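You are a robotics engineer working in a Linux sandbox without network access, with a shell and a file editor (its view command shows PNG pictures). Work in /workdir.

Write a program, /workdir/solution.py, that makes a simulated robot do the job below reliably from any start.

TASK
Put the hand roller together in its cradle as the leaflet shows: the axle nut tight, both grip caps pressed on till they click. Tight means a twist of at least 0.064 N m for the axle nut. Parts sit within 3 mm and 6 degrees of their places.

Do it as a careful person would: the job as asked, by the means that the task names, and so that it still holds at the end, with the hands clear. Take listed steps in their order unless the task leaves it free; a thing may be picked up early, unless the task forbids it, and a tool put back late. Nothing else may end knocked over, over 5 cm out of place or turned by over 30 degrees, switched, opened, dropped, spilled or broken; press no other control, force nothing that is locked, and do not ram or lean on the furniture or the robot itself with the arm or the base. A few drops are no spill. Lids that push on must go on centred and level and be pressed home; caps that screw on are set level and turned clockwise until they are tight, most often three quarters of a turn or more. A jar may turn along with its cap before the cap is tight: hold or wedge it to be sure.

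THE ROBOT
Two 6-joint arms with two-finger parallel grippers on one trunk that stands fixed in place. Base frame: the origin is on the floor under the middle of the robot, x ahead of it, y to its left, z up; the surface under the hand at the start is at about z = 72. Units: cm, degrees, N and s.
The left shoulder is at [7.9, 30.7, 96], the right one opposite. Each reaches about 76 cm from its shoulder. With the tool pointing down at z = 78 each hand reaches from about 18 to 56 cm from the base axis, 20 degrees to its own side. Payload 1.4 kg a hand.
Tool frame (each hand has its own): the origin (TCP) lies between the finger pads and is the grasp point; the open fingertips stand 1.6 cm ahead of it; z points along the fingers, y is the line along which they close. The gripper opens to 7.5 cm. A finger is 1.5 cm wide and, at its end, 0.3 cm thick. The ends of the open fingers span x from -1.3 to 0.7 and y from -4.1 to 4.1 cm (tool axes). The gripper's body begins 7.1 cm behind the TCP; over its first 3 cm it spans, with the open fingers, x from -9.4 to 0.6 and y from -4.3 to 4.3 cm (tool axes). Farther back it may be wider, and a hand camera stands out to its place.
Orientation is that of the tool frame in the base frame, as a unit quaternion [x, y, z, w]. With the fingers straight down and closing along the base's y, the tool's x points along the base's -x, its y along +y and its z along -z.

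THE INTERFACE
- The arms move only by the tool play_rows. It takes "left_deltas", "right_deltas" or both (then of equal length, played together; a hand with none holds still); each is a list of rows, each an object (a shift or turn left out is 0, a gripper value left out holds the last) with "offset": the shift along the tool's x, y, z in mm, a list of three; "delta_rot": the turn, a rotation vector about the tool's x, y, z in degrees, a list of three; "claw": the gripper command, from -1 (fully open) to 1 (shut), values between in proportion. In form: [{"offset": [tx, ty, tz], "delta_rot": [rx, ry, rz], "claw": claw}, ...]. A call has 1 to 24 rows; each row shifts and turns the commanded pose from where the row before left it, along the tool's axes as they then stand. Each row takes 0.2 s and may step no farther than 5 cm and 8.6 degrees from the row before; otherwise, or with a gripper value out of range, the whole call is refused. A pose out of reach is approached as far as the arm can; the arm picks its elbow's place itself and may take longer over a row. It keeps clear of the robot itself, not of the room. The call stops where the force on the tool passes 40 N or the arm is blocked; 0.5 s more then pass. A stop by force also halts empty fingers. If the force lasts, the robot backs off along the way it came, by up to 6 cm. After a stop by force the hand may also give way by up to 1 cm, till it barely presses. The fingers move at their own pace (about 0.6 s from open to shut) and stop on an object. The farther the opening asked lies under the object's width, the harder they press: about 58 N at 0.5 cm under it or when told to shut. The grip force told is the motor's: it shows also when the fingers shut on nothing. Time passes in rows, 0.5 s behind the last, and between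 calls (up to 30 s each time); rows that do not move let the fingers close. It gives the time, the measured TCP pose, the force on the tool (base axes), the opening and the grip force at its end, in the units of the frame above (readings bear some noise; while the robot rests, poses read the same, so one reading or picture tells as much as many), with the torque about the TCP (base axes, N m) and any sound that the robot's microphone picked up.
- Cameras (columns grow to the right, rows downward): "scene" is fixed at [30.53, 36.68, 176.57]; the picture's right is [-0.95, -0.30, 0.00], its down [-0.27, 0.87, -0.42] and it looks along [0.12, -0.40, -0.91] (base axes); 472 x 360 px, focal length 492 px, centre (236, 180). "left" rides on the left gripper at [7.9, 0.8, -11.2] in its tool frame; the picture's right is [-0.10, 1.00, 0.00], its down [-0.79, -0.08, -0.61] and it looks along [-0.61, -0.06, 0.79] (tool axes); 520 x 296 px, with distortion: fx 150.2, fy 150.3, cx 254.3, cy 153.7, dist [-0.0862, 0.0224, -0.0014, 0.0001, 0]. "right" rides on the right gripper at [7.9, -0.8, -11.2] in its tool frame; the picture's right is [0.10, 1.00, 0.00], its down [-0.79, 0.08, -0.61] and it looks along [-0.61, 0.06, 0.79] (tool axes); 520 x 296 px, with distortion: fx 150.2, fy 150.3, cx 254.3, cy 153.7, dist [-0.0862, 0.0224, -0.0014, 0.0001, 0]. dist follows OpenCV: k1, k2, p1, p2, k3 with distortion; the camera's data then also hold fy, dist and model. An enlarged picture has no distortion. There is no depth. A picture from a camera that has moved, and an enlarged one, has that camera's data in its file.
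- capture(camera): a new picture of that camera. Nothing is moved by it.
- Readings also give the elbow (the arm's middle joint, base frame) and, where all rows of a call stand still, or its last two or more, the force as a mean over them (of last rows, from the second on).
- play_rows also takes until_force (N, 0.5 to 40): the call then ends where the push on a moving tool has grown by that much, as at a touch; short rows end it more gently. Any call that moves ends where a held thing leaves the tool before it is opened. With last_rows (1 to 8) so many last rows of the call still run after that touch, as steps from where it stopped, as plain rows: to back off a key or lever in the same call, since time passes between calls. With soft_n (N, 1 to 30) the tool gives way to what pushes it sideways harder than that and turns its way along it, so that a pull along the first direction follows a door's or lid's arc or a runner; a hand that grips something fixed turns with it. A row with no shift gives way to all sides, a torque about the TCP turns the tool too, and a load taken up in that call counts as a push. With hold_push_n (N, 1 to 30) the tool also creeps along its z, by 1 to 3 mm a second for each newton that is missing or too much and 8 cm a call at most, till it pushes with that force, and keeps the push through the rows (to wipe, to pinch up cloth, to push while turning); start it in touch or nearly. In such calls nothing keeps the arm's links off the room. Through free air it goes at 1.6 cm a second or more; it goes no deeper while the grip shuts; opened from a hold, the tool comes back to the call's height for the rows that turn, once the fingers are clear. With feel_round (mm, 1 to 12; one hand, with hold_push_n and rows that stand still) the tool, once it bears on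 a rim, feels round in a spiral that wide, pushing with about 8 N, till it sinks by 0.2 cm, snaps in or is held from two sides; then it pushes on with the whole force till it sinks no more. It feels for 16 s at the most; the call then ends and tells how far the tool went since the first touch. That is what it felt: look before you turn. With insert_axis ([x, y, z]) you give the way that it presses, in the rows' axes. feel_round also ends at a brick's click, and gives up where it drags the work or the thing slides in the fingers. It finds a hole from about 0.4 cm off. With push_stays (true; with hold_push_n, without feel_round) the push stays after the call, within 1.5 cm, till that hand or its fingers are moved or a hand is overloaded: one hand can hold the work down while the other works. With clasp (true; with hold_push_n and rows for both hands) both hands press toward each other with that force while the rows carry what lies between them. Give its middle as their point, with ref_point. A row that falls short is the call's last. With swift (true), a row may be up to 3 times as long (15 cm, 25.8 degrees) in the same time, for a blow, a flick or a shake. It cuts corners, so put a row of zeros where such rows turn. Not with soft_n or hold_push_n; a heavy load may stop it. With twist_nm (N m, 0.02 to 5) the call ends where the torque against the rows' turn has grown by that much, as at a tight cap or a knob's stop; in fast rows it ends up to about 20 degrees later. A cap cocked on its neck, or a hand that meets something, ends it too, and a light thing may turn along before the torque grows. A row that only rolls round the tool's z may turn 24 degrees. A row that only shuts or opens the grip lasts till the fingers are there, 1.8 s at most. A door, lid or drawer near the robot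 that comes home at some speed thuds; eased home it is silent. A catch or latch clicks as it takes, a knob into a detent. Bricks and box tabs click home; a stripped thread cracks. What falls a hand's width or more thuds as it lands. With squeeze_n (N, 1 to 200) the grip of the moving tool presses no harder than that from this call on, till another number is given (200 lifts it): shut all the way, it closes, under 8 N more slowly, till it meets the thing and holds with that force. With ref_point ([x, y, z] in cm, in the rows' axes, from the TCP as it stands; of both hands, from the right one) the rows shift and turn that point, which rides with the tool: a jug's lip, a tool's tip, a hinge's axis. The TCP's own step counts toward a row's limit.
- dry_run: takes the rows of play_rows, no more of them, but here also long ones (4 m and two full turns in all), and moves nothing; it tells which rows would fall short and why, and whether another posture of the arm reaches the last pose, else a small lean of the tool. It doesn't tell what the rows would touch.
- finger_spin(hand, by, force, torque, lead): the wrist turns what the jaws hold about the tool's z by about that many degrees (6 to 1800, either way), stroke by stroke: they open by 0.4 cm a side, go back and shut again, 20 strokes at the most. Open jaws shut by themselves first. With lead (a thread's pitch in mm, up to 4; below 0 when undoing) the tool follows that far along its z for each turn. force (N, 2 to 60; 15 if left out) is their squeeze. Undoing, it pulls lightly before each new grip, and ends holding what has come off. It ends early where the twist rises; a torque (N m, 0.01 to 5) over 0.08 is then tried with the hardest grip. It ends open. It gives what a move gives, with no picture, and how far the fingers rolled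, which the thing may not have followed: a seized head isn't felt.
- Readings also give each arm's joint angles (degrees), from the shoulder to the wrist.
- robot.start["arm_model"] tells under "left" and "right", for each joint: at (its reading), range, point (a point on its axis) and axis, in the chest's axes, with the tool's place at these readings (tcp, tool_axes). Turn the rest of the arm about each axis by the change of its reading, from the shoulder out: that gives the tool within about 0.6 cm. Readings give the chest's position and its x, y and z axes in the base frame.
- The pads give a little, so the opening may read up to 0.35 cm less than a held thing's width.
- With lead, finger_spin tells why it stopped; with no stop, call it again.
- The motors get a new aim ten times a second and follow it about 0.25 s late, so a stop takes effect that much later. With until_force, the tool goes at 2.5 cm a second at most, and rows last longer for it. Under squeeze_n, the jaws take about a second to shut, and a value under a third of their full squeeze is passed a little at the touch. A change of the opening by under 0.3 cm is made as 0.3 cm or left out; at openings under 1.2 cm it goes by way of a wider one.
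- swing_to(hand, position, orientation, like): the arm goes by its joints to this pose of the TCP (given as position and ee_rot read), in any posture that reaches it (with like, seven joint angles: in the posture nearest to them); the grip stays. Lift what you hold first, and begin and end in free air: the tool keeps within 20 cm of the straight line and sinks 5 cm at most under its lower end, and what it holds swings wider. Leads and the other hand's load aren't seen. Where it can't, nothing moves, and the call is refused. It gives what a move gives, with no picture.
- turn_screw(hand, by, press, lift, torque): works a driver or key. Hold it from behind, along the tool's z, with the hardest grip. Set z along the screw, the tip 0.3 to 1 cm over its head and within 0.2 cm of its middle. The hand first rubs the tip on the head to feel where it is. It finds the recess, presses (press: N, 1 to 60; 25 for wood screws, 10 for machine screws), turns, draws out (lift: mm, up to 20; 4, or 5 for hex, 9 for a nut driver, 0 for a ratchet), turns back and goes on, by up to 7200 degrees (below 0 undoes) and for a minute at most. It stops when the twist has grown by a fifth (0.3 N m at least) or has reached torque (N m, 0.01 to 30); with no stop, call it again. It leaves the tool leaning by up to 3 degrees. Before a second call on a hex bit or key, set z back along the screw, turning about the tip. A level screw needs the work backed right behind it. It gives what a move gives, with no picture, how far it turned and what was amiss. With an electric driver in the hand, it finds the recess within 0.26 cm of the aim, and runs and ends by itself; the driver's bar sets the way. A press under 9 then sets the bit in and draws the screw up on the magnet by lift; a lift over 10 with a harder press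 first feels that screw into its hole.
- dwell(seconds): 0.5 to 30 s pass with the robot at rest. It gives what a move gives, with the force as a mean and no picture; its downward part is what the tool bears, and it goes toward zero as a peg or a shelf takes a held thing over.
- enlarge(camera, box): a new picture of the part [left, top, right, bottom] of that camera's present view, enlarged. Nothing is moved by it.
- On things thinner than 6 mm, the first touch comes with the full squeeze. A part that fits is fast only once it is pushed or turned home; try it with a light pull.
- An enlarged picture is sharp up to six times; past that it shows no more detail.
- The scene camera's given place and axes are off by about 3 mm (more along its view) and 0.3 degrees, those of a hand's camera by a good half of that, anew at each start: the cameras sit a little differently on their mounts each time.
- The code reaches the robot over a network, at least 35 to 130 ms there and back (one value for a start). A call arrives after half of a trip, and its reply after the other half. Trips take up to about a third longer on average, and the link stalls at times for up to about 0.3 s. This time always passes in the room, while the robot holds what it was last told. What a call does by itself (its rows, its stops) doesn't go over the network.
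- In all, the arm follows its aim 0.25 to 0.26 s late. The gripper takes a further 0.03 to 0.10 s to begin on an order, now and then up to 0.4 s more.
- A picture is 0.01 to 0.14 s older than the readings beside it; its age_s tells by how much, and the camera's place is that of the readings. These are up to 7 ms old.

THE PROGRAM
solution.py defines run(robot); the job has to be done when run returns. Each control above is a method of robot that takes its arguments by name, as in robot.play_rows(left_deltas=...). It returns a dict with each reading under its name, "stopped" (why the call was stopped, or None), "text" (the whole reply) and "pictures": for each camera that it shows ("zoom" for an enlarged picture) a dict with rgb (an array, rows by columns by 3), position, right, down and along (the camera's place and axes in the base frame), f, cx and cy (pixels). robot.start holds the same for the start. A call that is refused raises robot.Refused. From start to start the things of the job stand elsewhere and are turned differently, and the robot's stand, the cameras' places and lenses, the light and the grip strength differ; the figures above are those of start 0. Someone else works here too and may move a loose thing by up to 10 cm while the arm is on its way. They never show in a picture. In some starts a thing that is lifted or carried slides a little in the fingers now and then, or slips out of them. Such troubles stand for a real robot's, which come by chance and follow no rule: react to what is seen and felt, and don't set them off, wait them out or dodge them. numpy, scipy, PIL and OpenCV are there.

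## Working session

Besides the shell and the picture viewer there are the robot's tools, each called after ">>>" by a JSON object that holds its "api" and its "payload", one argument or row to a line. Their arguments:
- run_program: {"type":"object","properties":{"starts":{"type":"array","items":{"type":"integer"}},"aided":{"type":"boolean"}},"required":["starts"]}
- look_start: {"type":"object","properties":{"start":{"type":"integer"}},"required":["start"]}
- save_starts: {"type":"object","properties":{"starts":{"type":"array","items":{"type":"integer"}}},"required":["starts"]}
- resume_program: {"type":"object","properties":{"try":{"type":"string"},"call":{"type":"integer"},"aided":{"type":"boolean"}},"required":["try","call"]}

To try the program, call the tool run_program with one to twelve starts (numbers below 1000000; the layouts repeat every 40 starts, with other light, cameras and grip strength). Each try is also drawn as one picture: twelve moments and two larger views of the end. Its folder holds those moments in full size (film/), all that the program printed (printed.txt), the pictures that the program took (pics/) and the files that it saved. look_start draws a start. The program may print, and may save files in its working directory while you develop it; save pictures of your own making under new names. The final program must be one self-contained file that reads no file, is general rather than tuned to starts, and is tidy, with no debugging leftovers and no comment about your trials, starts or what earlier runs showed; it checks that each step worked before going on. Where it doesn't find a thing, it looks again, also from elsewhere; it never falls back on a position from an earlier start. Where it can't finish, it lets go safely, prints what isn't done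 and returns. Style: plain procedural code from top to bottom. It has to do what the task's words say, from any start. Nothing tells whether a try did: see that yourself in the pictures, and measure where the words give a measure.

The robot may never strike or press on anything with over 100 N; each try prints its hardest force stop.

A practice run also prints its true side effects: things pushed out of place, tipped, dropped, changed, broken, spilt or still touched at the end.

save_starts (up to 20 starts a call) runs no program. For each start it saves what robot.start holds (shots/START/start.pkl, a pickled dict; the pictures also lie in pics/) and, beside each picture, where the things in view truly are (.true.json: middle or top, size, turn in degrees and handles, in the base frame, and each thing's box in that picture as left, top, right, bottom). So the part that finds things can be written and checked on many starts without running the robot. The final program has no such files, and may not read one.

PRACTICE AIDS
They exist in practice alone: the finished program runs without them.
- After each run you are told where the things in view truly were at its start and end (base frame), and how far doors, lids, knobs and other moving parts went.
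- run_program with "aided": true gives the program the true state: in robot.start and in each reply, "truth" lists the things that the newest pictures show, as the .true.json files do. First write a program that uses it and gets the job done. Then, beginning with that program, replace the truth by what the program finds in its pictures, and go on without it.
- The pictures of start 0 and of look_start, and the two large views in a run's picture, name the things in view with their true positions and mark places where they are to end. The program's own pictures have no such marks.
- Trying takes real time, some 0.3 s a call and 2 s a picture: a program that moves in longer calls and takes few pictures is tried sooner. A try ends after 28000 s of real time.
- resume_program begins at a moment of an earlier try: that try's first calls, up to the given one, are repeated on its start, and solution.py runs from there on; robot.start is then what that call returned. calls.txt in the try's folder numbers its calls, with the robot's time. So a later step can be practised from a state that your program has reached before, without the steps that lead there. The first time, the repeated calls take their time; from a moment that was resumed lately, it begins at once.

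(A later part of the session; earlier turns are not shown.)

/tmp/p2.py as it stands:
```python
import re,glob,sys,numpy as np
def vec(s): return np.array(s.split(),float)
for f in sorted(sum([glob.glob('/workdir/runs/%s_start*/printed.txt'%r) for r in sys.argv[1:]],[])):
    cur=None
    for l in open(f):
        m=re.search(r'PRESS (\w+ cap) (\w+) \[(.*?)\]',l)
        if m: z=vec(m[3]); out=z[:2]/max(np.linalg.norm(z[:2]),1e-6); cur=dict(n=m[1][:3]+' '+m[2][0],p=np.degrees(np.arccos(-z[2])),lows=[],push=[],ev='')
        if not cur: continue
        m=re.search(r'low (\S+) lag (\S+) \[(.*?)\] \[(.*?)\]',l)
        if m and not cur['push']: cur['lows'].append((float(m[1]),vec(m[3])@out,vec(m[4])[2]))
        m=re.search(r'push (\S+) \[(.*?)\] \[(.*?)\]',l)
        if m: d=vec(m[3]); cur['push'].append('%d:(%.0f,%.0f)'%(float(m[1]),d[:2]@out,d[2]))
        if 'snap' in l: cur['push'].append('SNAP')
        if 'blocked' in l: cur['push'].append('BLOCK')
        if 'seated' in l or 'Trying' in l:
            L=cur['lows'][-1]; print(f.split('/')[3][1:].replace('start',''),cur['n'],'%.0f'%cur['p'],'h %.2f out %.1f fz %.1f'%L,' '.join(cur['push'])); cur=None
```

>>> {"api": "run_program", "payload": {
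  "starts": [48,43,46,49,83,88,86,89,128,56]
}}

```text
start 48: the program ran to its end; ended at 501 s after 370 calls; force stops 0; side effects: none; picture: runs/046_start48/film.png
truly, at the start (base frame, cm): nylon bush middle [59.6, -21.6, 73.3], turned -117.0 degrees; roller core middle [55.2, 27.2, 76.1], turned -179.0 degrees; rubber sleeve middle [55.9, 11.3, 76.1], turned 177.0 degrees; nylon bush middle [61.0, 17.0, 73.3], turned 90.0 degrees; wooden grip middle [45.1, -21.9, 73.7], turned -30.0 degrees; side arm middle [50.1, -6.8, 75.1], turned 13.0 degrees; axle nut middle [40.4, 8.2, 72.9], turned -49.0 degrees; project board middle [57.5, -7.0, 74.3], turned -90.0 degrees; roller frame middle [63.0, -8.7, 77.7], turned -90.0 degrees
truly, at the end (base frame, cm): nylon bush middle [59.6, -21.6, 73.3], turned -117.0 degrees; roller core middle [55.2, 27.2, 76.1], turned -179.0 degrees; rubber sleeve middle [55.9, 11.3, 76.1], turned 177.0 degrees; nylon bush middle [61.0, 17.0, 73.3], turned 90.0 degrees; wooden grip middle [45.1, -21.9, 73.7], turned -30.0 degrees; side arm middle [50.2, -6.8, 75.1], turned 13.0 degrees; axle nut middle [40.4, 8.2, 72.9], turned -49.0 degrees; grip cap middle [67.4, -16.3, 73.2], turned 118.0 degrees
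ed
Not done: lower bush, core, sleeve, upper bush, grip, arm, nut, far cap
REAL 554 CPU 45 MEM 357

start 43: the program ran to its end; ended at 591 s after 503 calls; force stops 0; side effects: none; picture: runs/046_start43/film.png
truly, at the start (base frame, cm): nylon bush middle [51.4, 35.0, 73.3], turned 178.0 degrees; roller core middle [54.2, 22.2, 76.1], turned -168.0 degrees; rubber sleeve middle [54.8, -1.3, 76.1], turned -109.0 degrees; nylon bush middle [61.0, 27.0, 73.3], turned 90.0 degrees; wooden grip middle [52.6, -32.4, 73.7], turned 135.0 degrees; side arm middle [41.9, 8.2, 74.3], turned 94.0 degrees; axle nut middle [46.5, -10.2, 73.1], turned 50.0 degrees; project board middle [57.5, 3.0, 74.3], turned -90.0 degrees; roller frame middle [63.0, 1.3, 77.7], turned -90.0 degrees
truly, at the end (base frame, cm): nylon bush middle [51.4, 35.0, 73.3], turned 179.0 degrees; roller core middle [54.2, 22.2, 76.1], turned -168.0 degrees; rubber sleeve middle [54.8, -1.3, 76.1], turned -109.0 degrees; nylon bush middle [61.0, 27.0, 73.3], turned 90.0 degrees; wooden grip middle [52.7, -32.4, 73.7], turned 135.0 degrees; side arm middle [41.9, 8.2, 74.3], turned 94.0 degrees; axle nut middle [46.5, -10.2, 73.1], turned 50.0 degrees; grip cap middle [63.1, 1.3, 79.2], turned 29.0 degrees; grip cap middle [63.1, -5.5, 79.2], turned 101.0 degrees
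0.01  0.04]
Not done: lower bush, core, sleeve, upper bush, grip, arm, nut
REAL 718 CPU 38 MEM 373

start 46: the program ran to its end; ended at 471 s after 343 calls; force stops 0; side effects: none; picture: runs/046_start46/film.png
truly, at the start (base frame, cm): nylon bush middle [52.3, 29.6, 73.3], turned -148.0 degrees; roller core middle [43.7, 16.3, 76.1], turned 12.0 degrees; rubber sleeve middle [45.9, 25.6, 76.1], turned -5.0 degrees; nylon bush middle [61.0, 22.0, 73.3], turned 90.0 degrees; wooden grip middle [40.3, -16.5, 73.6], turned 99.0 degrees; side arm middle [48.2, -0.9, 75.1], turned 135.0 degrees; axle nut middle [51.6, -14.2, 73.1], turned -26.0 degrees; grip cap middle [48.5, -20.4, 73.2], turned -72.0 degrees; grip cap middle [59.6, 2.5, 73.2], turned -42.0 degrees; project board middle [57.5, -2.0, 74.3], turned -90.0 degrees; roller frame middle [63.0, -3.7, 77.7], turned -90.0 degrees
truly, at the end (base frame, cm): nylon bush middle [52.3, 29.6, 73.3], turned -148.0 degrees; roller core middle [43.7, 16.3, 76.1], turned 12.0 degrees; rubber sleeve middle [45.9, 25.6, 76.1], turned -5.0 degrees; nylon bush middle [61.0, 22.0, 73.3], turned 90.0 degrees; wooden grip middle [40.4, -16.5, 73.6], turned 99.0 degrees; side arm middle [48.3, -0.9, 75.1], turned 135.0 degrees; axle nut middle [51.6, -14.2, 73.1], turned -26.0 degrees; grip cap middle [63.1, -10.5, 79.2], turned -56.0 degrees; grip cap middle [63.1, -3.7, 79.2], turned -49.0 degrees
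0.02  0.05]
Not done: lower bush, core, sleeve, upper bush, grip, arm, nut
REAL 543 CPU 30 MEM 353

start 49: the program ran to its end; ended at 516 s after 396 calls; force stops 0; side effects: none; picture: runs/046_start49/film.png
truly, at the start (base frame, cm): nylon bush middle [43.1, 13.8, 73.3], turned 16.0 degrees; roller core middle [43.9, 8.6, 76.1], turned 133.0 degrees; rubber sleeve middle [44.8, -1.1, 76.1], turned -47.0 degrees; nylon bush middle [61.0, 22.0, 73.3], turned 90.0 degrees; wooden grip middle [58.7, -35.7, 73.7], turned -30.0 degrees; side arm middle [53.2, -3.2, 74.5], turned -110.0 degrees; axle nut middle [50.2, -37.0, 73.1], turned 177.0 degrees; grip cap middle [43.0, -29.0, 73.2], turned -45.0 degrees; grip cap middle [46.5, -24.7, 73.2], turned 88.0 degrees
truly, at the end (base frame, cm): nylon bush middle [43.1, 13.8, 73.3], turned 16.0 degrees; roller core middle [43.9, 8.6, 76.1], turned 133.0 degrees; rubber sleeve middle [44.8, -1.1, 76.1], turned -47.0 degrees; nylon bush middle [61.0, 22.0, 73.3], turned 90.0 degrees; wooden grip middle [58.7, -35.7, 73.7], turned -30.0 degrees; side arm middle [53.3, -3.2, 74.5], turned -110.0 degrees; axle nut middle [50.2, -37.0, 73.1], turned 177.0 degrees; grip cap middle [63.1, -10.6, 79.2], turned -26.0 degrees; grip cap middle [63.0, -3.8, 79.2], turned 97.0 degrees
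0.02  0.04]
Not done: lower bush, core, sleeve, upper bush, grip, arm, nut
REAL 591 CPU 32 MEM 354

start 83: the program ran to its end; ended at 502 s after 397 calls; force stops 0; side effects: none; picture: runs/046_start83/film.png
truly, at the start (base frame, cm): nylon bush middle [51.4, 35.0, 73.3], turned 178.0 degrees; roller core middle [54.2, 22.2, 76.1], turned -168.0 degrees; rubber sleeve middle [54.8, -1.3, 76.1], turned -109.0 degrees; nylon bush middle [61.0, 27.0, 73.3], turned 90.0 degrees; wooden grip middle [52.6, -32.4, 73.7], turned 135.0 degrees; side arm middle [41.9, 8.2, 74.3], turned 94.0 degrees; axle nut middle [46.5, -10.2, 73.1], turned 50.0 degrees; grip cap middle [50.3, -0.1, 73.2], turned 20.0 degrees; grip cap middle [44.3, -17.4, 73.2], turned 103.0 degrees; project board middle [57.5, 3.0, 74.3], turned -90.0 degrees; roller frame middle [63.0, 1.3, 77.7], turned -90.0 degrees
truly, at the end (base frame, cm): nylon bush middle [51.4, 35.0, 73.3], turned 179.0 degrees; roller core middle [54.2, 22.2, 76.1], turned -168.0 degrees; rubber sleeve middle [54.8, -1.3, 76.1], turned -109.0 degrees; nylon bush middle [61.0, 27.0, 73.3], turned 90.0 degrees; wooden grip middle [52.6, -32.4, 73.7], turned 135.0 degrees; side arm middle [41.9, 8.2, 74.3], turned 94.0 degrees; axle nut middle [46.5, -10.2, 73.1], turned 50.0 degrees; grip cap middle [63.0, 1.1, 79.2], turned 27.0 degrees; grip cap middle [63.0, -5.7, 79.2], turned 112.0 degrees
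0.    0.04]
Not done: lower bush, core, sleeve, upper bush, grip, arm, nut
REAL 616 CPU 30 MEM 354

start 88: the program ran to its end; ended at 489 s after 397 calls; force stops 0; side effects: none; picture: runs/046_start88/film.png
truly, at the start (base frame, cm): nylon bush middle [59.6, -21.6, 73.3], turned -117.0 degrees; roller core middle [55.2, 27.2, 76.1], turned -179.0 degrees; rubber sleeve middle [55.9, 11.3, 76.1], turned 177.0 degrees; nylon bush middle [61.0, 17.0, 73.3], turned 90.0 degrees; wooden grip middle [45.1, -21.9, 73.7], turned -30.0 degrees; side arm middle [50.1, -6.8, 75.1], turned 13.0 degrees; axle nut middle [40.4, 8.2, 72.9], turned -49.0 degrees; grip cap middle [49.2, -38.9, 73.2], turned 65.0 degrees; grip cap middle [54.1, -17.5, 73.2], turned -165.0 degrees; project board middle [57.5, -7.0, 74.3], turned -90.0 degrees; roller frame middle [63.0, -8.7, 77.7], turned -90.0 degrees
truly, at the end (base frame, cm): nylon bush middle [59.6, -21.6, 73.3], turned -117.0 degrees; roller core middle [55.2, 27.2, 76.1], turned -179.0 degrees; rubber sleeve middle [55.9, 11.3, 76.1], turned 177.0 degrees; nylon bush middle [61.0, 17.0, 73.3], turned 90.0 degrees; wooden grip middle [45.1, -21.9, 73.7], turned -30.0 degrees; side arm middle [50.2, -6.8, 75.1], turned 13.0 degrees; axle nut middle [40.4, 8.2, 72.9], turned -49.0 degrees; grip cap middle [63.0, -8.8, 79.2], turned 84.0 degrees; grip cap middle [63.1, -15.6, 79.2], turned -170.0 degrees
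0.01  0.04]
Not done: lower bush, core, sleeve, upper bush, grip, arm, nut
REAL 595 CPU 32 MEM 353

start 86: the program ran to its end; ended at 423 s after 371 calls; force stops 0; side effects: none; picture: runs/046_start86/film.png
truly, at the start (base frame, cm): nylon bush middle [52.3, 29.6, 73.3], turned -148.0 degrees; roller core middle [43.7, 16.3, 76.1], turned 12.0 degrees; rubber sleeve middle [45.9, 25.6, 76.1], turned -5.0 degrees; nylon bush middle [61.0, 22.0, 73.3], turned 90.0 degrees; wooden grip middle [40.3, -16.5, 73.6], turned 99.0 degrees; side arm middle [48.2, -0.9, 75.1], turned 135.0 degrees; axle nut middle [51.6, -14.2, 73.1], turned -26.0 degrees; grip cap middle [48.5, -20.4, 73.2], turned -72.0 degrees; grip cap middle [59.6, 2.5, 73.2], turned -42.0 degrees; project board middle [57.5, -2.0, 74.3], turned -90.0 degrees; roller frame middle [63.0, -3.7, 77.7], turned -90.0 degrees
truly, at the end (base frame, cm): nylon bush middle [52.3, 29.6, 73.3], turned -148.0 degrees; roller core middle [43.7, 16.3, 76.1], turned 12.0 degrees; rubber sleeve middle [45.9, 25.6, 76.1], turned -5.0 degrees; nylon bush middle [61.0, 22.0, 73.3], turned 90.0 degrees; wooden grip middle [40.3, -16.5, 73.6], turned 99.0 degrees; side arm middle [48.2, -0.9, 75.1], turned 135.0 degrees; axle nut middle [51.6, -14.2, 73.1], turned -26.0 degrees; grip cap middle [63.1, -10.5, 79.2], turned -61.0 degrees; grip cap middle [63.0, -3.7, 79.2], turned -46.0 degrees
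0.01  0.04]
Not done: lower bush, core, sleeve, upper bush, grip, arm, nut
REAL 496 CPU 29 MEM 354

start 89: the program ran to its end; ended at 804 s after 711 calls; force stops 0; side effects: none; picture: runs/046_start89/film.png
truly, at the start (base frame, cm): nylon bush middle [43.1, 13.8, 73.3], turned 16.0 degrees; roller core middle [43.9, 8.6, 76.1], turned 133.0 degrees; rubber sleeve middle [44.8, -1.1, 76.1], turned -47.0 degrees; nylon bush middle [61.0, 22.0, 73.3], turned 90.0 degrees; wooden grip middle [58.7, -35.7, 73.7], turned -30.0 degrees; side arm middle [53.2, -3.2, 74.5], turned -110.0 degrees; axle nut middle [50.2, -37.0, 73.1], turned 177.0 degrees; grip cap middle [43.0, -29.0, 73.2], turned -45.0 degrees; grip cap middle [46.5, -24.7, 73.2], turned 88.0 degrees
truly, at the end (base frame, cm): nylon bush middle [43.2, 13.8, 73.3], turned 16.0 degrees; roller core middle [44.0, 8.6, 76.1], turned 133.0 degrees; rubber sleeve middle [44.9, -1.1, 76.1], turned -47.0 degrees; nylon bush middle [61.1, 22.0, 73.3], turned 90.0 degrees; wooden grip middle [58.8, -35.7, 73.7], turned -30.0 degrees; side arm middle [53.3, -3.2, 74.5], turned -110.0 degrees; axle nut middle [50.3, -37.0, 73.1], turned 177.0 degrees; grip cap middle [63.1, -3.7, 79.2], turned -157.0 degrees; grip cap middle [63.1, -10.5, 79.2], turned -2.0 degrees
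.    0.04]
Not done: lower bush, core, sleeve, upper bush, grip, arm, nut
REAL 940 CPU 103 MEM 355

start 128: the program ran to its end; ended at 367 s after 285 calls; force stops 0; side effects: none; picture: runs/046_start128/film.png
truly, at the start (base frame, cm): nylon bush middle [59.6, -21.6, 73.3], turned -117.0 degrees; roller core middle [55.2, 27.2, 76.1], turned -179.0 degrees; rubber sleeve middle [55.9, 11.3, 76.1], turned 177.0 degrees; nylon bush middle [61.0, 17.0, 73.3], turned 90.0 degrees; wooden grip middle [45.1, -21.9, 73.7], turned -30.0 degrees; side arm middle [50.1, -6.8, 75.1], turned 13.0 degrees; axle nut middle [40.4, 8.2, 72.9], turned -49.0 degrees; grip cap middle [49.2, -38.9, 73.2], turned 65.0 degrees; grip cap middle [54.1, -17.5, 73.2], turned -165.0 degrees; project board middle [57.5, -7.0, 74.3], turned -90.0 degrees; roller frame middle [63.0, -8.7, 77.7], turned -90.0 degrees
truly, at the end (base frame, cm): nylon bush middle [59.6, -21.6, 73.3], turned -117.0 degrees; roller core middle [55.2, 27.2, 76.1], turned -179.0 degrees; rubber sleeve middle [55.9, 11.3, 76.1], turned 177.0 degrees; nylon bush middle [61.0, 17.0, 73.3], turned 90.0 degrees; wooden grip middle [45.1, -21.9, 73.7], turned -30.0 degrees; side arm middle [50.2, -6.8, 75.1], turned 13.0 degrees; axle nut middle [40.4, 8.2, 72.9], turned -49.0 degrees; grip cap middle [63.1, -8.8, 79.2], turned 98.0 degrees; grip cap middle [63.1, -15.6, 79.2], turned -171.0 degrees
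0.01  0.05]
Not done: lower bush, core, sleeve, upper bush, grip, arm, nut
REAL 422 CPU 29 MEM 353

start 56: the program ran to its end; ended at 477 s after 400 calls; force stops 0; side effects: none; picture: runs/046_start56/film.png
truly, at the start (base frame, cm): nylon bush middle [45.9, 36.3, 73.3], turned 146.0 degrees; roller core middle [51.1, 2.1, 76.1], turned -176.0 degrees; rubber sleeve middle [39.4, 27.5, 76.1], turned 159.0 degrees; nylon bush middle [56.0, 32.0, 73.3], turned 90.0 degrees; wooden grip middle [52.5, -16.9, 73.7], turned 37.0 degrees; side arm middle [51.9, 14.4, 74.3], turned -80.0 degrees; axle nut middle [37.5, 6.8, 73.1], turned 119.0 degrees; grip cap middle [49.6, -7.2, 73.2], turned 33.0 degrees; grip cap middle [39.7, -22.6, 73.2], turned 138.0 degrees; project board middle [52.5, 8.0, 74.3], turned -90.0 degrees; roller frame middle [58.0, 6.3, 77.7], turned -90.0 degrees
truly, at the end (base frame, cm): nylon bush middle [45.9, 36.3, 73.3], turned 146.0 degrees; roller core middle [51.1, 2.1, 76.1], turned -176.0 degrees; rubber sleeve middle [39.4, 27.5, 76.1], turned 159.0 degrees; nylon bush middle [56.0, 32.0, 73.3], turned 90.0 degrees; wooden grip middle [52.5, -16.9, 73.7], turned 37.0 degrees; side arm middle [51.9, 14.4, 74.3], turned -80.0 degrees; axle nut middle [37.5, 6.8, 73.1], turned 119.0 degrees; grip cap middle [58.1, -0.7, 79.2], turned 46.0 degrees; grip cap middle [58.0, 6.1, 79.2], turned 179.0 degrees
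0.01  0.04]
Not done: lower bush, core, sleeve, upper bush, grip, arm, nut
REAL 596 CPU 31 MEM 354
```

```bash
cd /workdir; python3 /tmp/p2.py 046; grep -h " sight " runs/046_start*/printed.txt | grep -c None;  grep -h " sight " runs/046_start*/printed.txt | wc -l; for s in 48 43 46 49 83 88 86 89 128 56; do echo "== $s surprise $(grep -c surprise runs/046_start$s/printed.txt) unfixed $(grep -c UNFIXED runs/046_start$s/printed.txt) caught $(grep -c 'caught at' runs/046_start$s/printed.txt)";  grep -E "Trying|Giving|NOTE" runs/046_start$s/printed.txt | grep -v snap | cut -c1-150; done
```

```text
46_128 nea r 38 h 0.06 out 0.8 fz 1.4 4:(0,-3) 8:(-1,-5) 12:(-3,-7) 16:(-2,-7) 20:(-2,-7) 24:(-3,-8) SNAP BLOCK 28:(-0,-4)
46_128 far r 30 h -0.09 out 0.6 fz 0.7 4:(-0,-3) 8:(-1,-4) 12:(-1,-4) SNAP 16:(-1,-5)
46_43 nea l 45 h 0.14 out 0.3 fz 0.6 4:(-2,-5) 8:(-2,-6) 12:(-4,-9) 16:(-3,-8) 20:(-3,-9) 24:(-3,-8) SNAP BLOCK 28:(3,-0)
46_43 far r 45 h 0.03 out -0.6 fz 0.9 4:(-1,-2) 8:(-2,-3) 12:(-4,-6) 16:(-4,-6) 20:(-4,-5) BLOCK 24:(-1,-3)
46_43 far r 45 h 0.03 out 0.1 fz -0.7 4:(0,-1) SNAP 8:(-0,-2)
46_46 nea r 45 h -0.02 out -0.7 fz -1.6 4:(0,-2) 8:(-0,-4) SNAP 12:(-1,-6)
46_46 far r 38 h 0.04 out -0.4 fz 0.9 4:(-1,-3) 8:(-4,-5) 12:(-4,-6) 16:(-4,-7) 20:(-4,-6) 24:(-4,-6) BLOCK 28:(-2,-4)
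46_46 far r 38 h 0.00 out 0.3 fz 0.4 4:(-1,-3) 8:(-1,-4) 12:(-1,-3) 16:(-1,-4) 20:(-1,-4) 24:(-1,-4) BLOCK 28:(1,-2) SNAP
46_48 nea r 38 h -0.05 out 0.2 fz 2.1 4:(-1,-3) 8:(-1,-5) 12:(-2,-5) 16:(-5,-9) 20:(-5,-9) 24:(-5,-9) BLOCK 28:(-3,-6)
46_48 nea r 30 h 0.01 out -2.1 fz -0.1 4:(-5,-6) 8:(-6,-8) 12:(-6,-7) 16:(-6,-8) 20:(-6,-8) 24:(-9,-11) 28:(-12,-12) SNAP
46_49 nea l 45 h 0.01 out 0.1 fz 1.8 4:(1,-4) 8:(-1,-6) 12:(-3,-9) 16:(-2,-9) 20:(-3,-9) BLOCK 24:(5,7)
46_49 nea l 45 h -0.22 out -0.7 fz 0.5 4:(-2,-3) 8:(-2,-6) 12:(-2,-6) 16:(-6,-9) 20:(-9,-13) SNAP
46_49 far r 45 h 0.02 out 0.0 fz 0.8 4:(-0,-2) 8:(-1,-2) 12:(-0,-2) SNAP 16:(-1,-4)
46_56 nea l 30 h 0.06 out 0.2 fz 1.0 4:(-1,-4) 8:(-2,-5) 12:(-3,-7) 16:(-3,-7) 20:(-3,-7) 24:(-4,-8) BLOCK 28:(-0,-5) SNAP
46_56 far l 38 h 0.09 out 0.4 fz 1.5 4:(-1,-3) 8:(-2,-5) 12:(-3,-7) 16:(-3,-7) 20:(-3,-7) 24:(-3,-6) BLOCK 28:(-1,-4) SNAP
46_83 nea l 38 h -0.05 out 0.5 fz 0.2 4:(0,-2) 8:(-0,-4) 12:(-1,-5) 16:(-3,-6) 20:(-3,-7) 24:(-3,-7) SNAP BLOCK 28:(7,9)
46_83 far r 45 h 0.10 out 1.2 fz -0.2 4:(-1,-3) 8:(-2,-4) 12:(2,-4) 16:(7,-8) 20:(8,-10) 24:(10,-13) SNAP
46_86 nea r 38 h -0.04 out 0.6 fz -0.5 4:(-1,-2) 8:(-1,-3) 12:(-0,-2) SNAP 16:(-2,-4)
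46_86 far r 38 h -0.07 out -0.8 fz 0.6 4:(0,-1) 8:(0,-2) 12:(0,-2) SNAP 16:(-0,-3)
46_88 nea r 38 h 0.12 out 0.9 fz 1.3 4:(-1,-4) 8:(-1,-6) 12:(-1,-6) 16:(-4,-8) 20:(-4,-8) 24:(-4,-8) BLOCK 28:(-2,-6) SNAP
46_88 far r 30 h 0.11 out -1.0 fz 0.6 4:(-5,-6) 8:(-6,-8) 12:(-6,-8) 16:(-6,-8) 20:(-6,-10) 24:(-6,-10) 28:(-6,-10)
46_88 far r 30 h 0.01 out 0.1 fz 0.7 4:(-1,-4) 8:(-2,-5) 12:(-2,-5) 16:(-2,-5) 20:(-2,-6) 24:(-2,-5) BLOCK 28:(0,-3) SNAP
46_89 nea l 45 h 0.09 out -0.0 fz -0.1 4:(-2,-4) 8:(-3,-7) 12:(-4,-9) 16:(-4,-8) 20:(-4,-9) 24:(-3,-8) BLOCK 28:(8,9)
46_89 nea l 45 h -0.07 out -0.1 fz 0.6 4:(-3,-4) 8:(-6,-10) 12:(-9,-12) SNAP 16:(-48,-66)
46_89 far r 45 h 0.11 out 1.5 fz 0.7 4:(0,-3) 8:(5,-7) 12:(9,-12)
46_89 far r 45 h 0.14 out 0.4 fz 1.2 4:(-1,-4) 8:(-1,-4) 12:(-4,-7) 16:(-4,-7) 20:(-4,-7) 24:(-3,-7) BLOCK 28:(-1,-6)
46_89 far r 38 h 1.58 out 1.8 fz 2.2 
46_89 far r 45 h 0.12 out 0.7 fz 3.1 4:(-1,-3) 8:(-3,-3) 12:(-3,-3) 16:(-3,-3) 20:(-3,-4) 24:(-3,-4) SNAP BLOCK 28:(1,-2)
0
40
== 48 surprise 2 unfixed 0 caught 1
  241 NOTE 179 stopped in row 14 (right hand): the arm was blocked (hand on something outside); the commanded pose is now the measured one
Trying again: the far cap is not down on its seat
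Trying again: no place to look from
Trying again: no place to look from
Trying again: no place to look from
Trying again: no place to look from
Trying again: no place to look from
Trying again: no place to look from
Giving up: the far cap could not be fitted
== 43 surprise 4 unfixed 0 caught 6
  496 NOTE 434 stopped in row 14 (right hand): the arm was blocked (hand on something outside); the commanded pose is now the measured one
== 46 surprise 1 unfixed 0 caught 0
  375 NOTE 274 stopped in row 13 (right hand): the arm was blocked (hand on something outside); the commanded pose is now the measured one
  444 NOTE 324 stopped in row 13 (right hand): the arm was blocked (hand on something outside); the commanded pose is now the measured one
== 49 surprise 14 unfixed 0 caught 1
  266 NOTE 192 stopped in row 13 (left hand): the arm was blocked (hand on something outside); the commanded pose is now the measured one
== 83 surprise 2 unfixed 0 caught 6
== 88 surprise 0 unfixed 0 caught 4
  241 NOTE 178 stopped in row 13 (right hand): the arm was blocked (hand on something outside); the commanded pose is now the measured one
  462 NOTE 375 stopped in row 13 (right hand): the arm was blocked (hand on something outside); the commanded pose is now the measured one
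== 86 surprise 1 unfixed 0 caught 5
== 89 surprise 16 unfixed 2 caught 2
  209 NOTE 180 stopped in row 2 (right hand): the arm was blocked; the commanded pose is now the measured one
  210 NOTE 181 right hand out of reach, approached as far as the arm can: row 2 (row 2: the arm is stretched; short by 0.7 cm and 0.0 degrees)
  211 NOTE 182 right hand out of reach, approached as far as the arm can: row 2 (row 2: the arm is stretched; short by 0.5 cm and 1.0 degrees)
  212 NOTE 183 right hand out of reach, approached as far as the arm can: row 2 (row 2: the arm is stretched; short by 0.4 cm and 1.0 degrees)
  214 NOTE 185 right hand out of reach, approached as far as the arm can: row 1 (row 1: the arm is stretched; short by 0.7 cm and 0.0 degrees)
  215 NOTE 186 right hand out of reach, approached as far as the arm can: row 2 (row 2: the arm is stretched; short by 0.7 cm and 0.0 degrees)
  216 NOTE 187 right hand out of reach, approached as far as the arm can: row 2 (row 2: the arm is stretched; short by 0.8 cm and 0.0 degrees)
Trying again: the right hand is held back by something
  478 NOTE 393 stopped in row 13 (left hand): the arm was blocked (hand on something outside); the commanded pose is now the measured one
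  664 NOTE 558 stopped in row 13 (right hand): the arm was blocked (hand on something outside); the commanded pose is now the measured one
Trying again: the far cap is not down on its seat
== 128 surprise 0 unfixed 0 caught 0
== 56 surprise 2 unfixed 0 caught 5
  328 NOTE 274 stopped in row 14 (left hand): the arm was blocked (hand on something outside); the commanded pose is now the measured one
  451 NOTE 379 stopped in row 14 (left hand): the arm was blocked (hand on something outside); the commanded pose is now the measured one
```

```bash
cd /workdir; awk '/CHECKPOINT far/{c++} c>=1' runs/046_start48/printed.txt | grep -vE "^ *$" | cut -c1-150 | head -60
```

```text
  320 CHECKPOINT far cap 239
  330 closely far cap 0.68 [ -3.42 -10.53  -0.02] tilt 0.1 yaw 30.1 -> [ -3.42 -10.53   0.  ] tilt 0.0 yaw 30.1
  330 PLAN far cap True right -0.90 [ 0.6   0.11 -0.79] [ 0.6   0.1  -0.79] [ 5.51 -8.6   6.03]
  338 hover far cap 0.91 [-0.01  0.11  0.01 -0.02  0.03  0.  ]
  354 at grasp [ 0.55 -0.22 -0.15  0.   -0.01 -0.02] [ 1.4  0.1 -1.4]
  356 shut 1.35 9.50 [ 1.3 -0.2  0.2]
  356 in fingers 0.72 [-0.21 -1.3   0.32 -0.05  0.05  0.  ] [ 0.49 -0.02  1.79]
  358 hold 1 0.80 [ 0.81 -0.08 -1.7 ] [-0.01 -1.55 -0.  ] 1.35
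  361 hold 1 0.77 [0.25 0.01 0.81] [-0.03 -1.1   0.02] 1.33
  362    low 2.72 lag 0.00 [0.72 1.83] [-1.9  0.8 -0.2] 1.33
  363    low 2.04 lag 0.00 [0.42 1.18] [-1.4  0.1  0.8] 1.33
  364    low 1.74 lag 0.30 [1.62 1.41] [-12.7  -2.5   0.7] 1.33
  364    low 1.43 lag 0.19 [1.38 0.61] [-3.2 -0.3  0.8] 1.33
  365 lined up [0.04 0.09]
  366    low 1.18 lag 0.00 [-0.47  0.26] [1.5 1.6 1.5] 1.33
  367    low 0.98 lag 0.00 [-0.2  -0.14] [1.5 1.  2.1] 1.33
  368    low 0.97 lag 0.19 [0.49 0.02] [0.6 0.  0.9] 1.33
  368    low 0.93 lag 0.34 [1.73 0.62] [1.1 1.5 3.6] 1.33
  369    low 0.93 lag 0.55 [3.02 0.71] [3.4 0.9 1.9] 1.33
  370    low 0.80 lag 0.30 [3.87 0.86] [-8.6 -1.7  1. ] 1.33
  371    low 0.78 lag 0.48 [3.77 1.24] [-5.6 -1.5  1.4] 1.33
  372    low 0.78 lag 0.68 [4.59 0.99] [3.3 1.3 2. ] 1.33
  372    low 0.70 lag 0.80 [4.28 1.5 ] [-11.4  -3.4   1.9] 1.33
  372 hold 4 0.83 [-0.02  0.1   1.01] [ 1.12 21.98 -0.8 ] 1.33
  373 AHEAD right [-1.39 -0.52  0.  ] [5.5 1.2 2.2]
  373    low 0.37 lag 0.00 [6.14 1.15] [5.5 1.2 2.2] 1.33
  374 AHEAD right [-1.55 -0.7   0.  ] [11.7  2.5 -1.5]
  374    low 0.42 lag 0.32 [6.09 1.96] [11.7  2.5 -1.5] 1.33
  375 AHEAD right [-1.63 -0.69  0.  ] [ 8.7  2.9 -0.2]
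  375    low 0.47 lag 0.57 [4.82 1.66] [ 8.7  2.9 -0.2] 1.33
  376 AHEAD right [-1.77 -0.63  0.  ] [5.3 1.6 1.5]
  376    low 0.45 lag 0.75 [4.51 1.21] [5.3 1.6 1.5] 1.33
  393 frame 0.72 [ 5.53  5.95 -0.01] tilt 0.2 yaw -90.4
  393 seated far cap [0.12 0.13 0.14 0.05 0.04 0.05 0.11 0.08 0.08 0.  ] [-0.14  0.08  0.33]
Trying again: the far cap is not down on its seat
  393 CHECKPOINT far cap 314
  405 frame 0.70 [ 5.53  5.95 -0.01] tilt 0.2 yaw -90.4
  405 seated far cap [0.04 0.08 0.09 0.07 0.07 0.05 0.07 0.06 0.08 0.  ] [0.11 0.1  0.3 ]
  466 search sleeve 0.99 [-1.65 18.28 -0.01] tilt 0.3 yaw -0.4
  466 search core 0.77 [-2.34 34.19 -0.02] tilt 0.1 yaw 0.0
  466 search grip 0.92 [-12.42 -14.93   0.  ] tilt 0.3 yaw 149.6
  466 search arm 0.85 [-14.98  -1.6    1.48] tilt 5.4 yaw 13.2
  466 search lower bush 0.89 [  2.09 -14.62   0.  ] tilt 0.9 yaw -1.5
  466 search upper bush 0.92 [ 3.51 23.98  1.47] tilt 177.5 yaw -4.8
  466 search nut 0.91 [-16.98  15.18  -0.19] tilt 19.3 yaw 3.9
  466 search far cap 0.86 [ 9.89 -9.29  0.  ] tilt 1.8 yaw 0.5
Trying again: no place to look from
  466 CHECKPOINT far cap 356
Trying again: no place to look from
  479 CHECKPOINT far cap 358
Trying again: no place to look from
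  482 CHECKPOINT far cap 360
Trying again: no place to look from
  485 CHECKPOINT far cap 362
Trying again: no place to look from
  488 CHECKPOINT far cap 364
Trying again: no place to look from
Giving up: the far cap could not be fitted
Not done: lower bush, core, sleeve, upper bush, grip, arm, nut, far cap
REAL 554 CPU 45 MEM 357
```

```bash
cd /workdir; for s in 46 88 56; do echo == $s; grep -E "push|seated|NOTE" runs/046_start$s/printed.txt | sed -E 's/seated (\w+ cap) \[.*\] \[/seated \1 [/' | cut -c1-100 | tail -22; done; echo; grep -E "push|seated.*cap|NOTE" runs/045_start19/printed.txt | sed -E 's/seated (\w+ cap) \[.*\] \[/seated \1 [/' | cut -c1-100 | tail -14
```

```text
== 46
  255    push 12.00 [-9.  -4.5  8.4] [-1.03 -1.41 -5.55 -0.67  0.15 -0.25]
  270 seated near cap [-0.   -0.    0.05]
  333 seated far cap [-0.02 -0.02  0.16]
  349    push 4.00 [-4.  -2.2  3.9] [-1.12 -1.07 -2.92 -0.27  0.07  0.05]
  352    push 8.00 [-2.4 -0.9  8.4] [-3.6  -1.63 -4.69 -0.81  0.71 -0.08]
  357    push 12.00 [-3.7 -1.6  8.2] [-3.36 -2.58 -6.31 -0.92  0.95 -0.23]
  362    push 16.00 [-9.3 -3.4  7.5] [-4.15 -1.61 -6.51 -1.06  0.93 -0.15]
  367    push 20.00 [0.  0.3 7.8] [-3.37 -2.81 -6.11 -0.71  0.98 -0.16]
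  372    push 24.00 [9.7 2.6 7.5] [-3.24 -2.29 -5.77 -0.63  0.52 -0.17]
  375 NOTE 274 stopped in row 13 (right hand): the arm was blocked (hand on something outside); the 
  375    push 28.00 [-5.9 -0.9  0.9] [-0.97 -1.73 -4.21 -0.39 -0.06 -0.24]
  389 seated far cap [ 0.04  0.   -0.  ]
  419    push 4.00 [-0.8  0.2  5.7] [-0.39 -1.15 -2.53 -0.13  0.35 -0.14]
  421    push 8.00 [-0.7 -0.4  9.3] [-1.09 -0.85 -3.63 -0.13  0.35 -0.14]
  426    push 12.00 [1.3 0.4 9.3] [-1.07 -1.23 -3.45 -0.07  0.61 -0.11]
  431    push 16.00 [-8.6 -2.1  8.6] [-1.14 -1.09 -3.84  0.06  0.52 -0.08]
  436    push 20.00 [-11.8  -3.5   6.9] [-1.6   0.18 -3.93 -0.02  0.36 -0.1 ]
  441    push 24.00 [-5.7 -0.8  7.9] [-0.89 -1.75 -3.53 -0.17  0.34 -0.03]
  444 NOTE 324 stopped in row 13 (right hand): the arm was blocked (hand on something outside); the 
  444    push 28.00 [-2.3 -0.4  0.8] [ 1.45 -0.13 -2.37  0.35 -0.16 -0.27]
  446 NOTE 325 heard: snap
  458 seated far cap [-0.01 -0.02  0.05]
== 88
  241    push 28.00 [-11.   -4.9   2.1] [-1.57 -2.14 -5.51 -0.31 -0.04 -0.49]
  243 NOTE 179 heard: snap
  257 seated near cap [-0.    0.    0.05]
  358 seated far cap [-0.03 -0.02  0.16]
  376    push 4.00 [-1.5 -0.8  2.8] [-4.29 -1.88 -5.68 -0.61  1.   -0.04]
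  379    push 8.00 [2.2 0.5 6.6] [-5.94 -2.27 -8.12 -0.88  1.55 -0.22]
  384    push 12.00 [-1.5  0.3  6.2] [-5.54 -2.17 -7.72 -0.91  1.55 -0.11]
  389    push 16.00 [-5.3 -0.9  6.1] [-5.25 -2.94 -7.82 -0.8   1.56 -0.08]
  394    push 20.00 [-8.2 -1.5  4.9] [-6.07 -1.87 -9.72 -0.9   1.66 -0.22]
  399    push 24.00 [-8.4 -2.   6.1] [-6.05 -1.93 -9.82 -0.77  1.56 -0.19]
  404    push 28.00 [-9.  -1.9  5.2] [-5.98 -1.84 -9.92 -0.79  1.67 -0.19]
  419 seated far cap [ 0.01 -0.03 -0.  ]
  437    push 4.00 [1.2 0.4 5.7] [-1.29 -0.78 -3.73 -0.23  0.33 -0.18]
  439    push 8.00 [-2.4 -0.2  8. ] [-1.89 -0.93 -5.45 -0.36  0.67 -0.33]
  444    push 12.00 [10.1  2.7  8.3] [-1.26 -2.19 -4.95 -0.21  0.58 -0.41]
  449    push 16.00 [-6.2 -1.4  7.6] [-2.09 -1.23 -5.45 -0.36  0.67 -0.33]
  454    push 20.00 [-13.2  -5.2   8. ] [-2.29  0.3  -5.75 -0.28  0.68 -0.19]
  459    push 24.00 [10.1  2.4  8.3] [-1.59 -1.51 -4.93 -0.31  0.31 -0.32]
  462 NOTE 375 stopped in row 13 (right hand): the arm was blocked (hand on something outside); the 
  462    push 28.00 [-6.9 -1.8  2.8] [ 0.38 -0.39 -2.78 -0.2  -0.26 -0.42]
  464 NOTE 376 heard: snap
  478 seated far cap [ 0.   -0.01  0.04]
== 56
  286 seated near cap [ 0.01 -0.    0.18]
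  303    push 4.00 [-0.4  0.4  4.2] [-1.19  0.45 -3.72  0.22  0.3  -0.2 ]
  305    push 8.00 [-2.9  1.4  7.3] [-2.16  0.66 -5.24  0.25  0.55 -0.2 ]
  310    push 12.00 [-1.4  1.1  7.7] [-2.85  1.74 -7.27  0.55  0.86 -0.25]
  315    push 16.00 [-5.5  2.2  6.7] [-3.15  1.27 -7.47  0.63  0.85 -0.11]
  320    push 20.00 [ 8.8 -2.9  6.5] [-3.28  0.13 -6.65  0.55  0.61 -0.36]
  325    push 24.00 [-6.1  2.6  6.9] [-3.62  0.51 -7.56  0.45  0.74 -0.4 ]
  328 NOTE 274 stopped in row 14 (left hand): the arm was blocked (hand on something outside); the c
  328    push 28.00 [-1.3  1.5  2.4] [-0.45  0.11 -4.52  0.42  0.16 -0.14]
  330 NOTE 275 heard: snap
  342 seated near cap [ 0.01 -0.01  0.05]
  408 seated far cap [ 0.04 -0.02  0.15]
  425    push 4.00 [-1.2  1.2  4.8] [-0.63  0.61 -3.43  0.4   0.12 -0.02]
  428    push 8.00 [-0.3  0.1  8.7] [-1.53  0.61 -5.23  0.4   0.12 -0.02]
  433    push 12.00 [-12.1   6.7   7.8] [-2.18  3.15 -7.41  0.84  0.69  0.22]
  438    push 16.00 [ 2.5 -2.3  6.8] [-1.97  3.25 -6.9   0.86  0.64  0.09]
  443    push 20.00 [-11.4   6.6   8.1] [-3.36  1.11 -7.31  1.08  0.63  0.19]
  448    push 24.00 [-4.6  2.5  5.2] [-2.33  2.3  -6.5   1.05  0.49  0.17]
  451 NOTE 379 stopped in row 14 (left hand): the arm was blocked (hand on something outside); the c
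  451    push 28.00 [-5.8  4.1  2. ] [-0.41  0.7  -4.28  0.62 -0.63  0.27]
  452 NOTE 380 heard: snap
  466 seated far cap [ 0.01 -0.01  0.04]

 1274 seated near cap [ 0.04 -0.01  0.16]
 1308    push 4.00 [-1.   1.4  6.1] [-0.72  0.04 -1.51  0.16  0.07 -0.09]
 1311    push 8.00 [-0.5 -0.6 10.9] [-0.68  0.59 -3.23  0.33  0.29 -0.05]
 1316    push 12.00 [-12.3   6.3  10.5] [-0.64  1.04 -3.65  0.52  0.46 -0.15]
 1321 NOTE 991 heard: snap
 1321    push 16.00 [-7.7  3.2  9.1] [-1.68 -0.2  -4.33  0.41  0.23 -0.4 ]
 1338 seated near cap [ 0.01 -0.02  0.05]
 1405 seated far cap [-0.18 -0.05  0.19]
 1424    push 4.00 [-0.1  0.9  6.8] [-0.43 -0.11 -1.01 -0.03  0.11  0.01]
 1426    push 8.00 [-4.  -3.2 10.7] [-0.98 -0.09 -2.42  0.04  0.27  0.02]
 1431    push 12.00 [-8.6 -4.1 10.7] [-1.21 -0.72 -3.35 -0.08  0.73  0.01]
 1436 NOTE 1090 heard: snap
 1436    push 16.00 [-3.  -1.7 10. ] [-1.71  0.08 -3.65 -0.08  0.73  0.01]
 1451 seated far cap [-0.16 -0.02  0.06]
```

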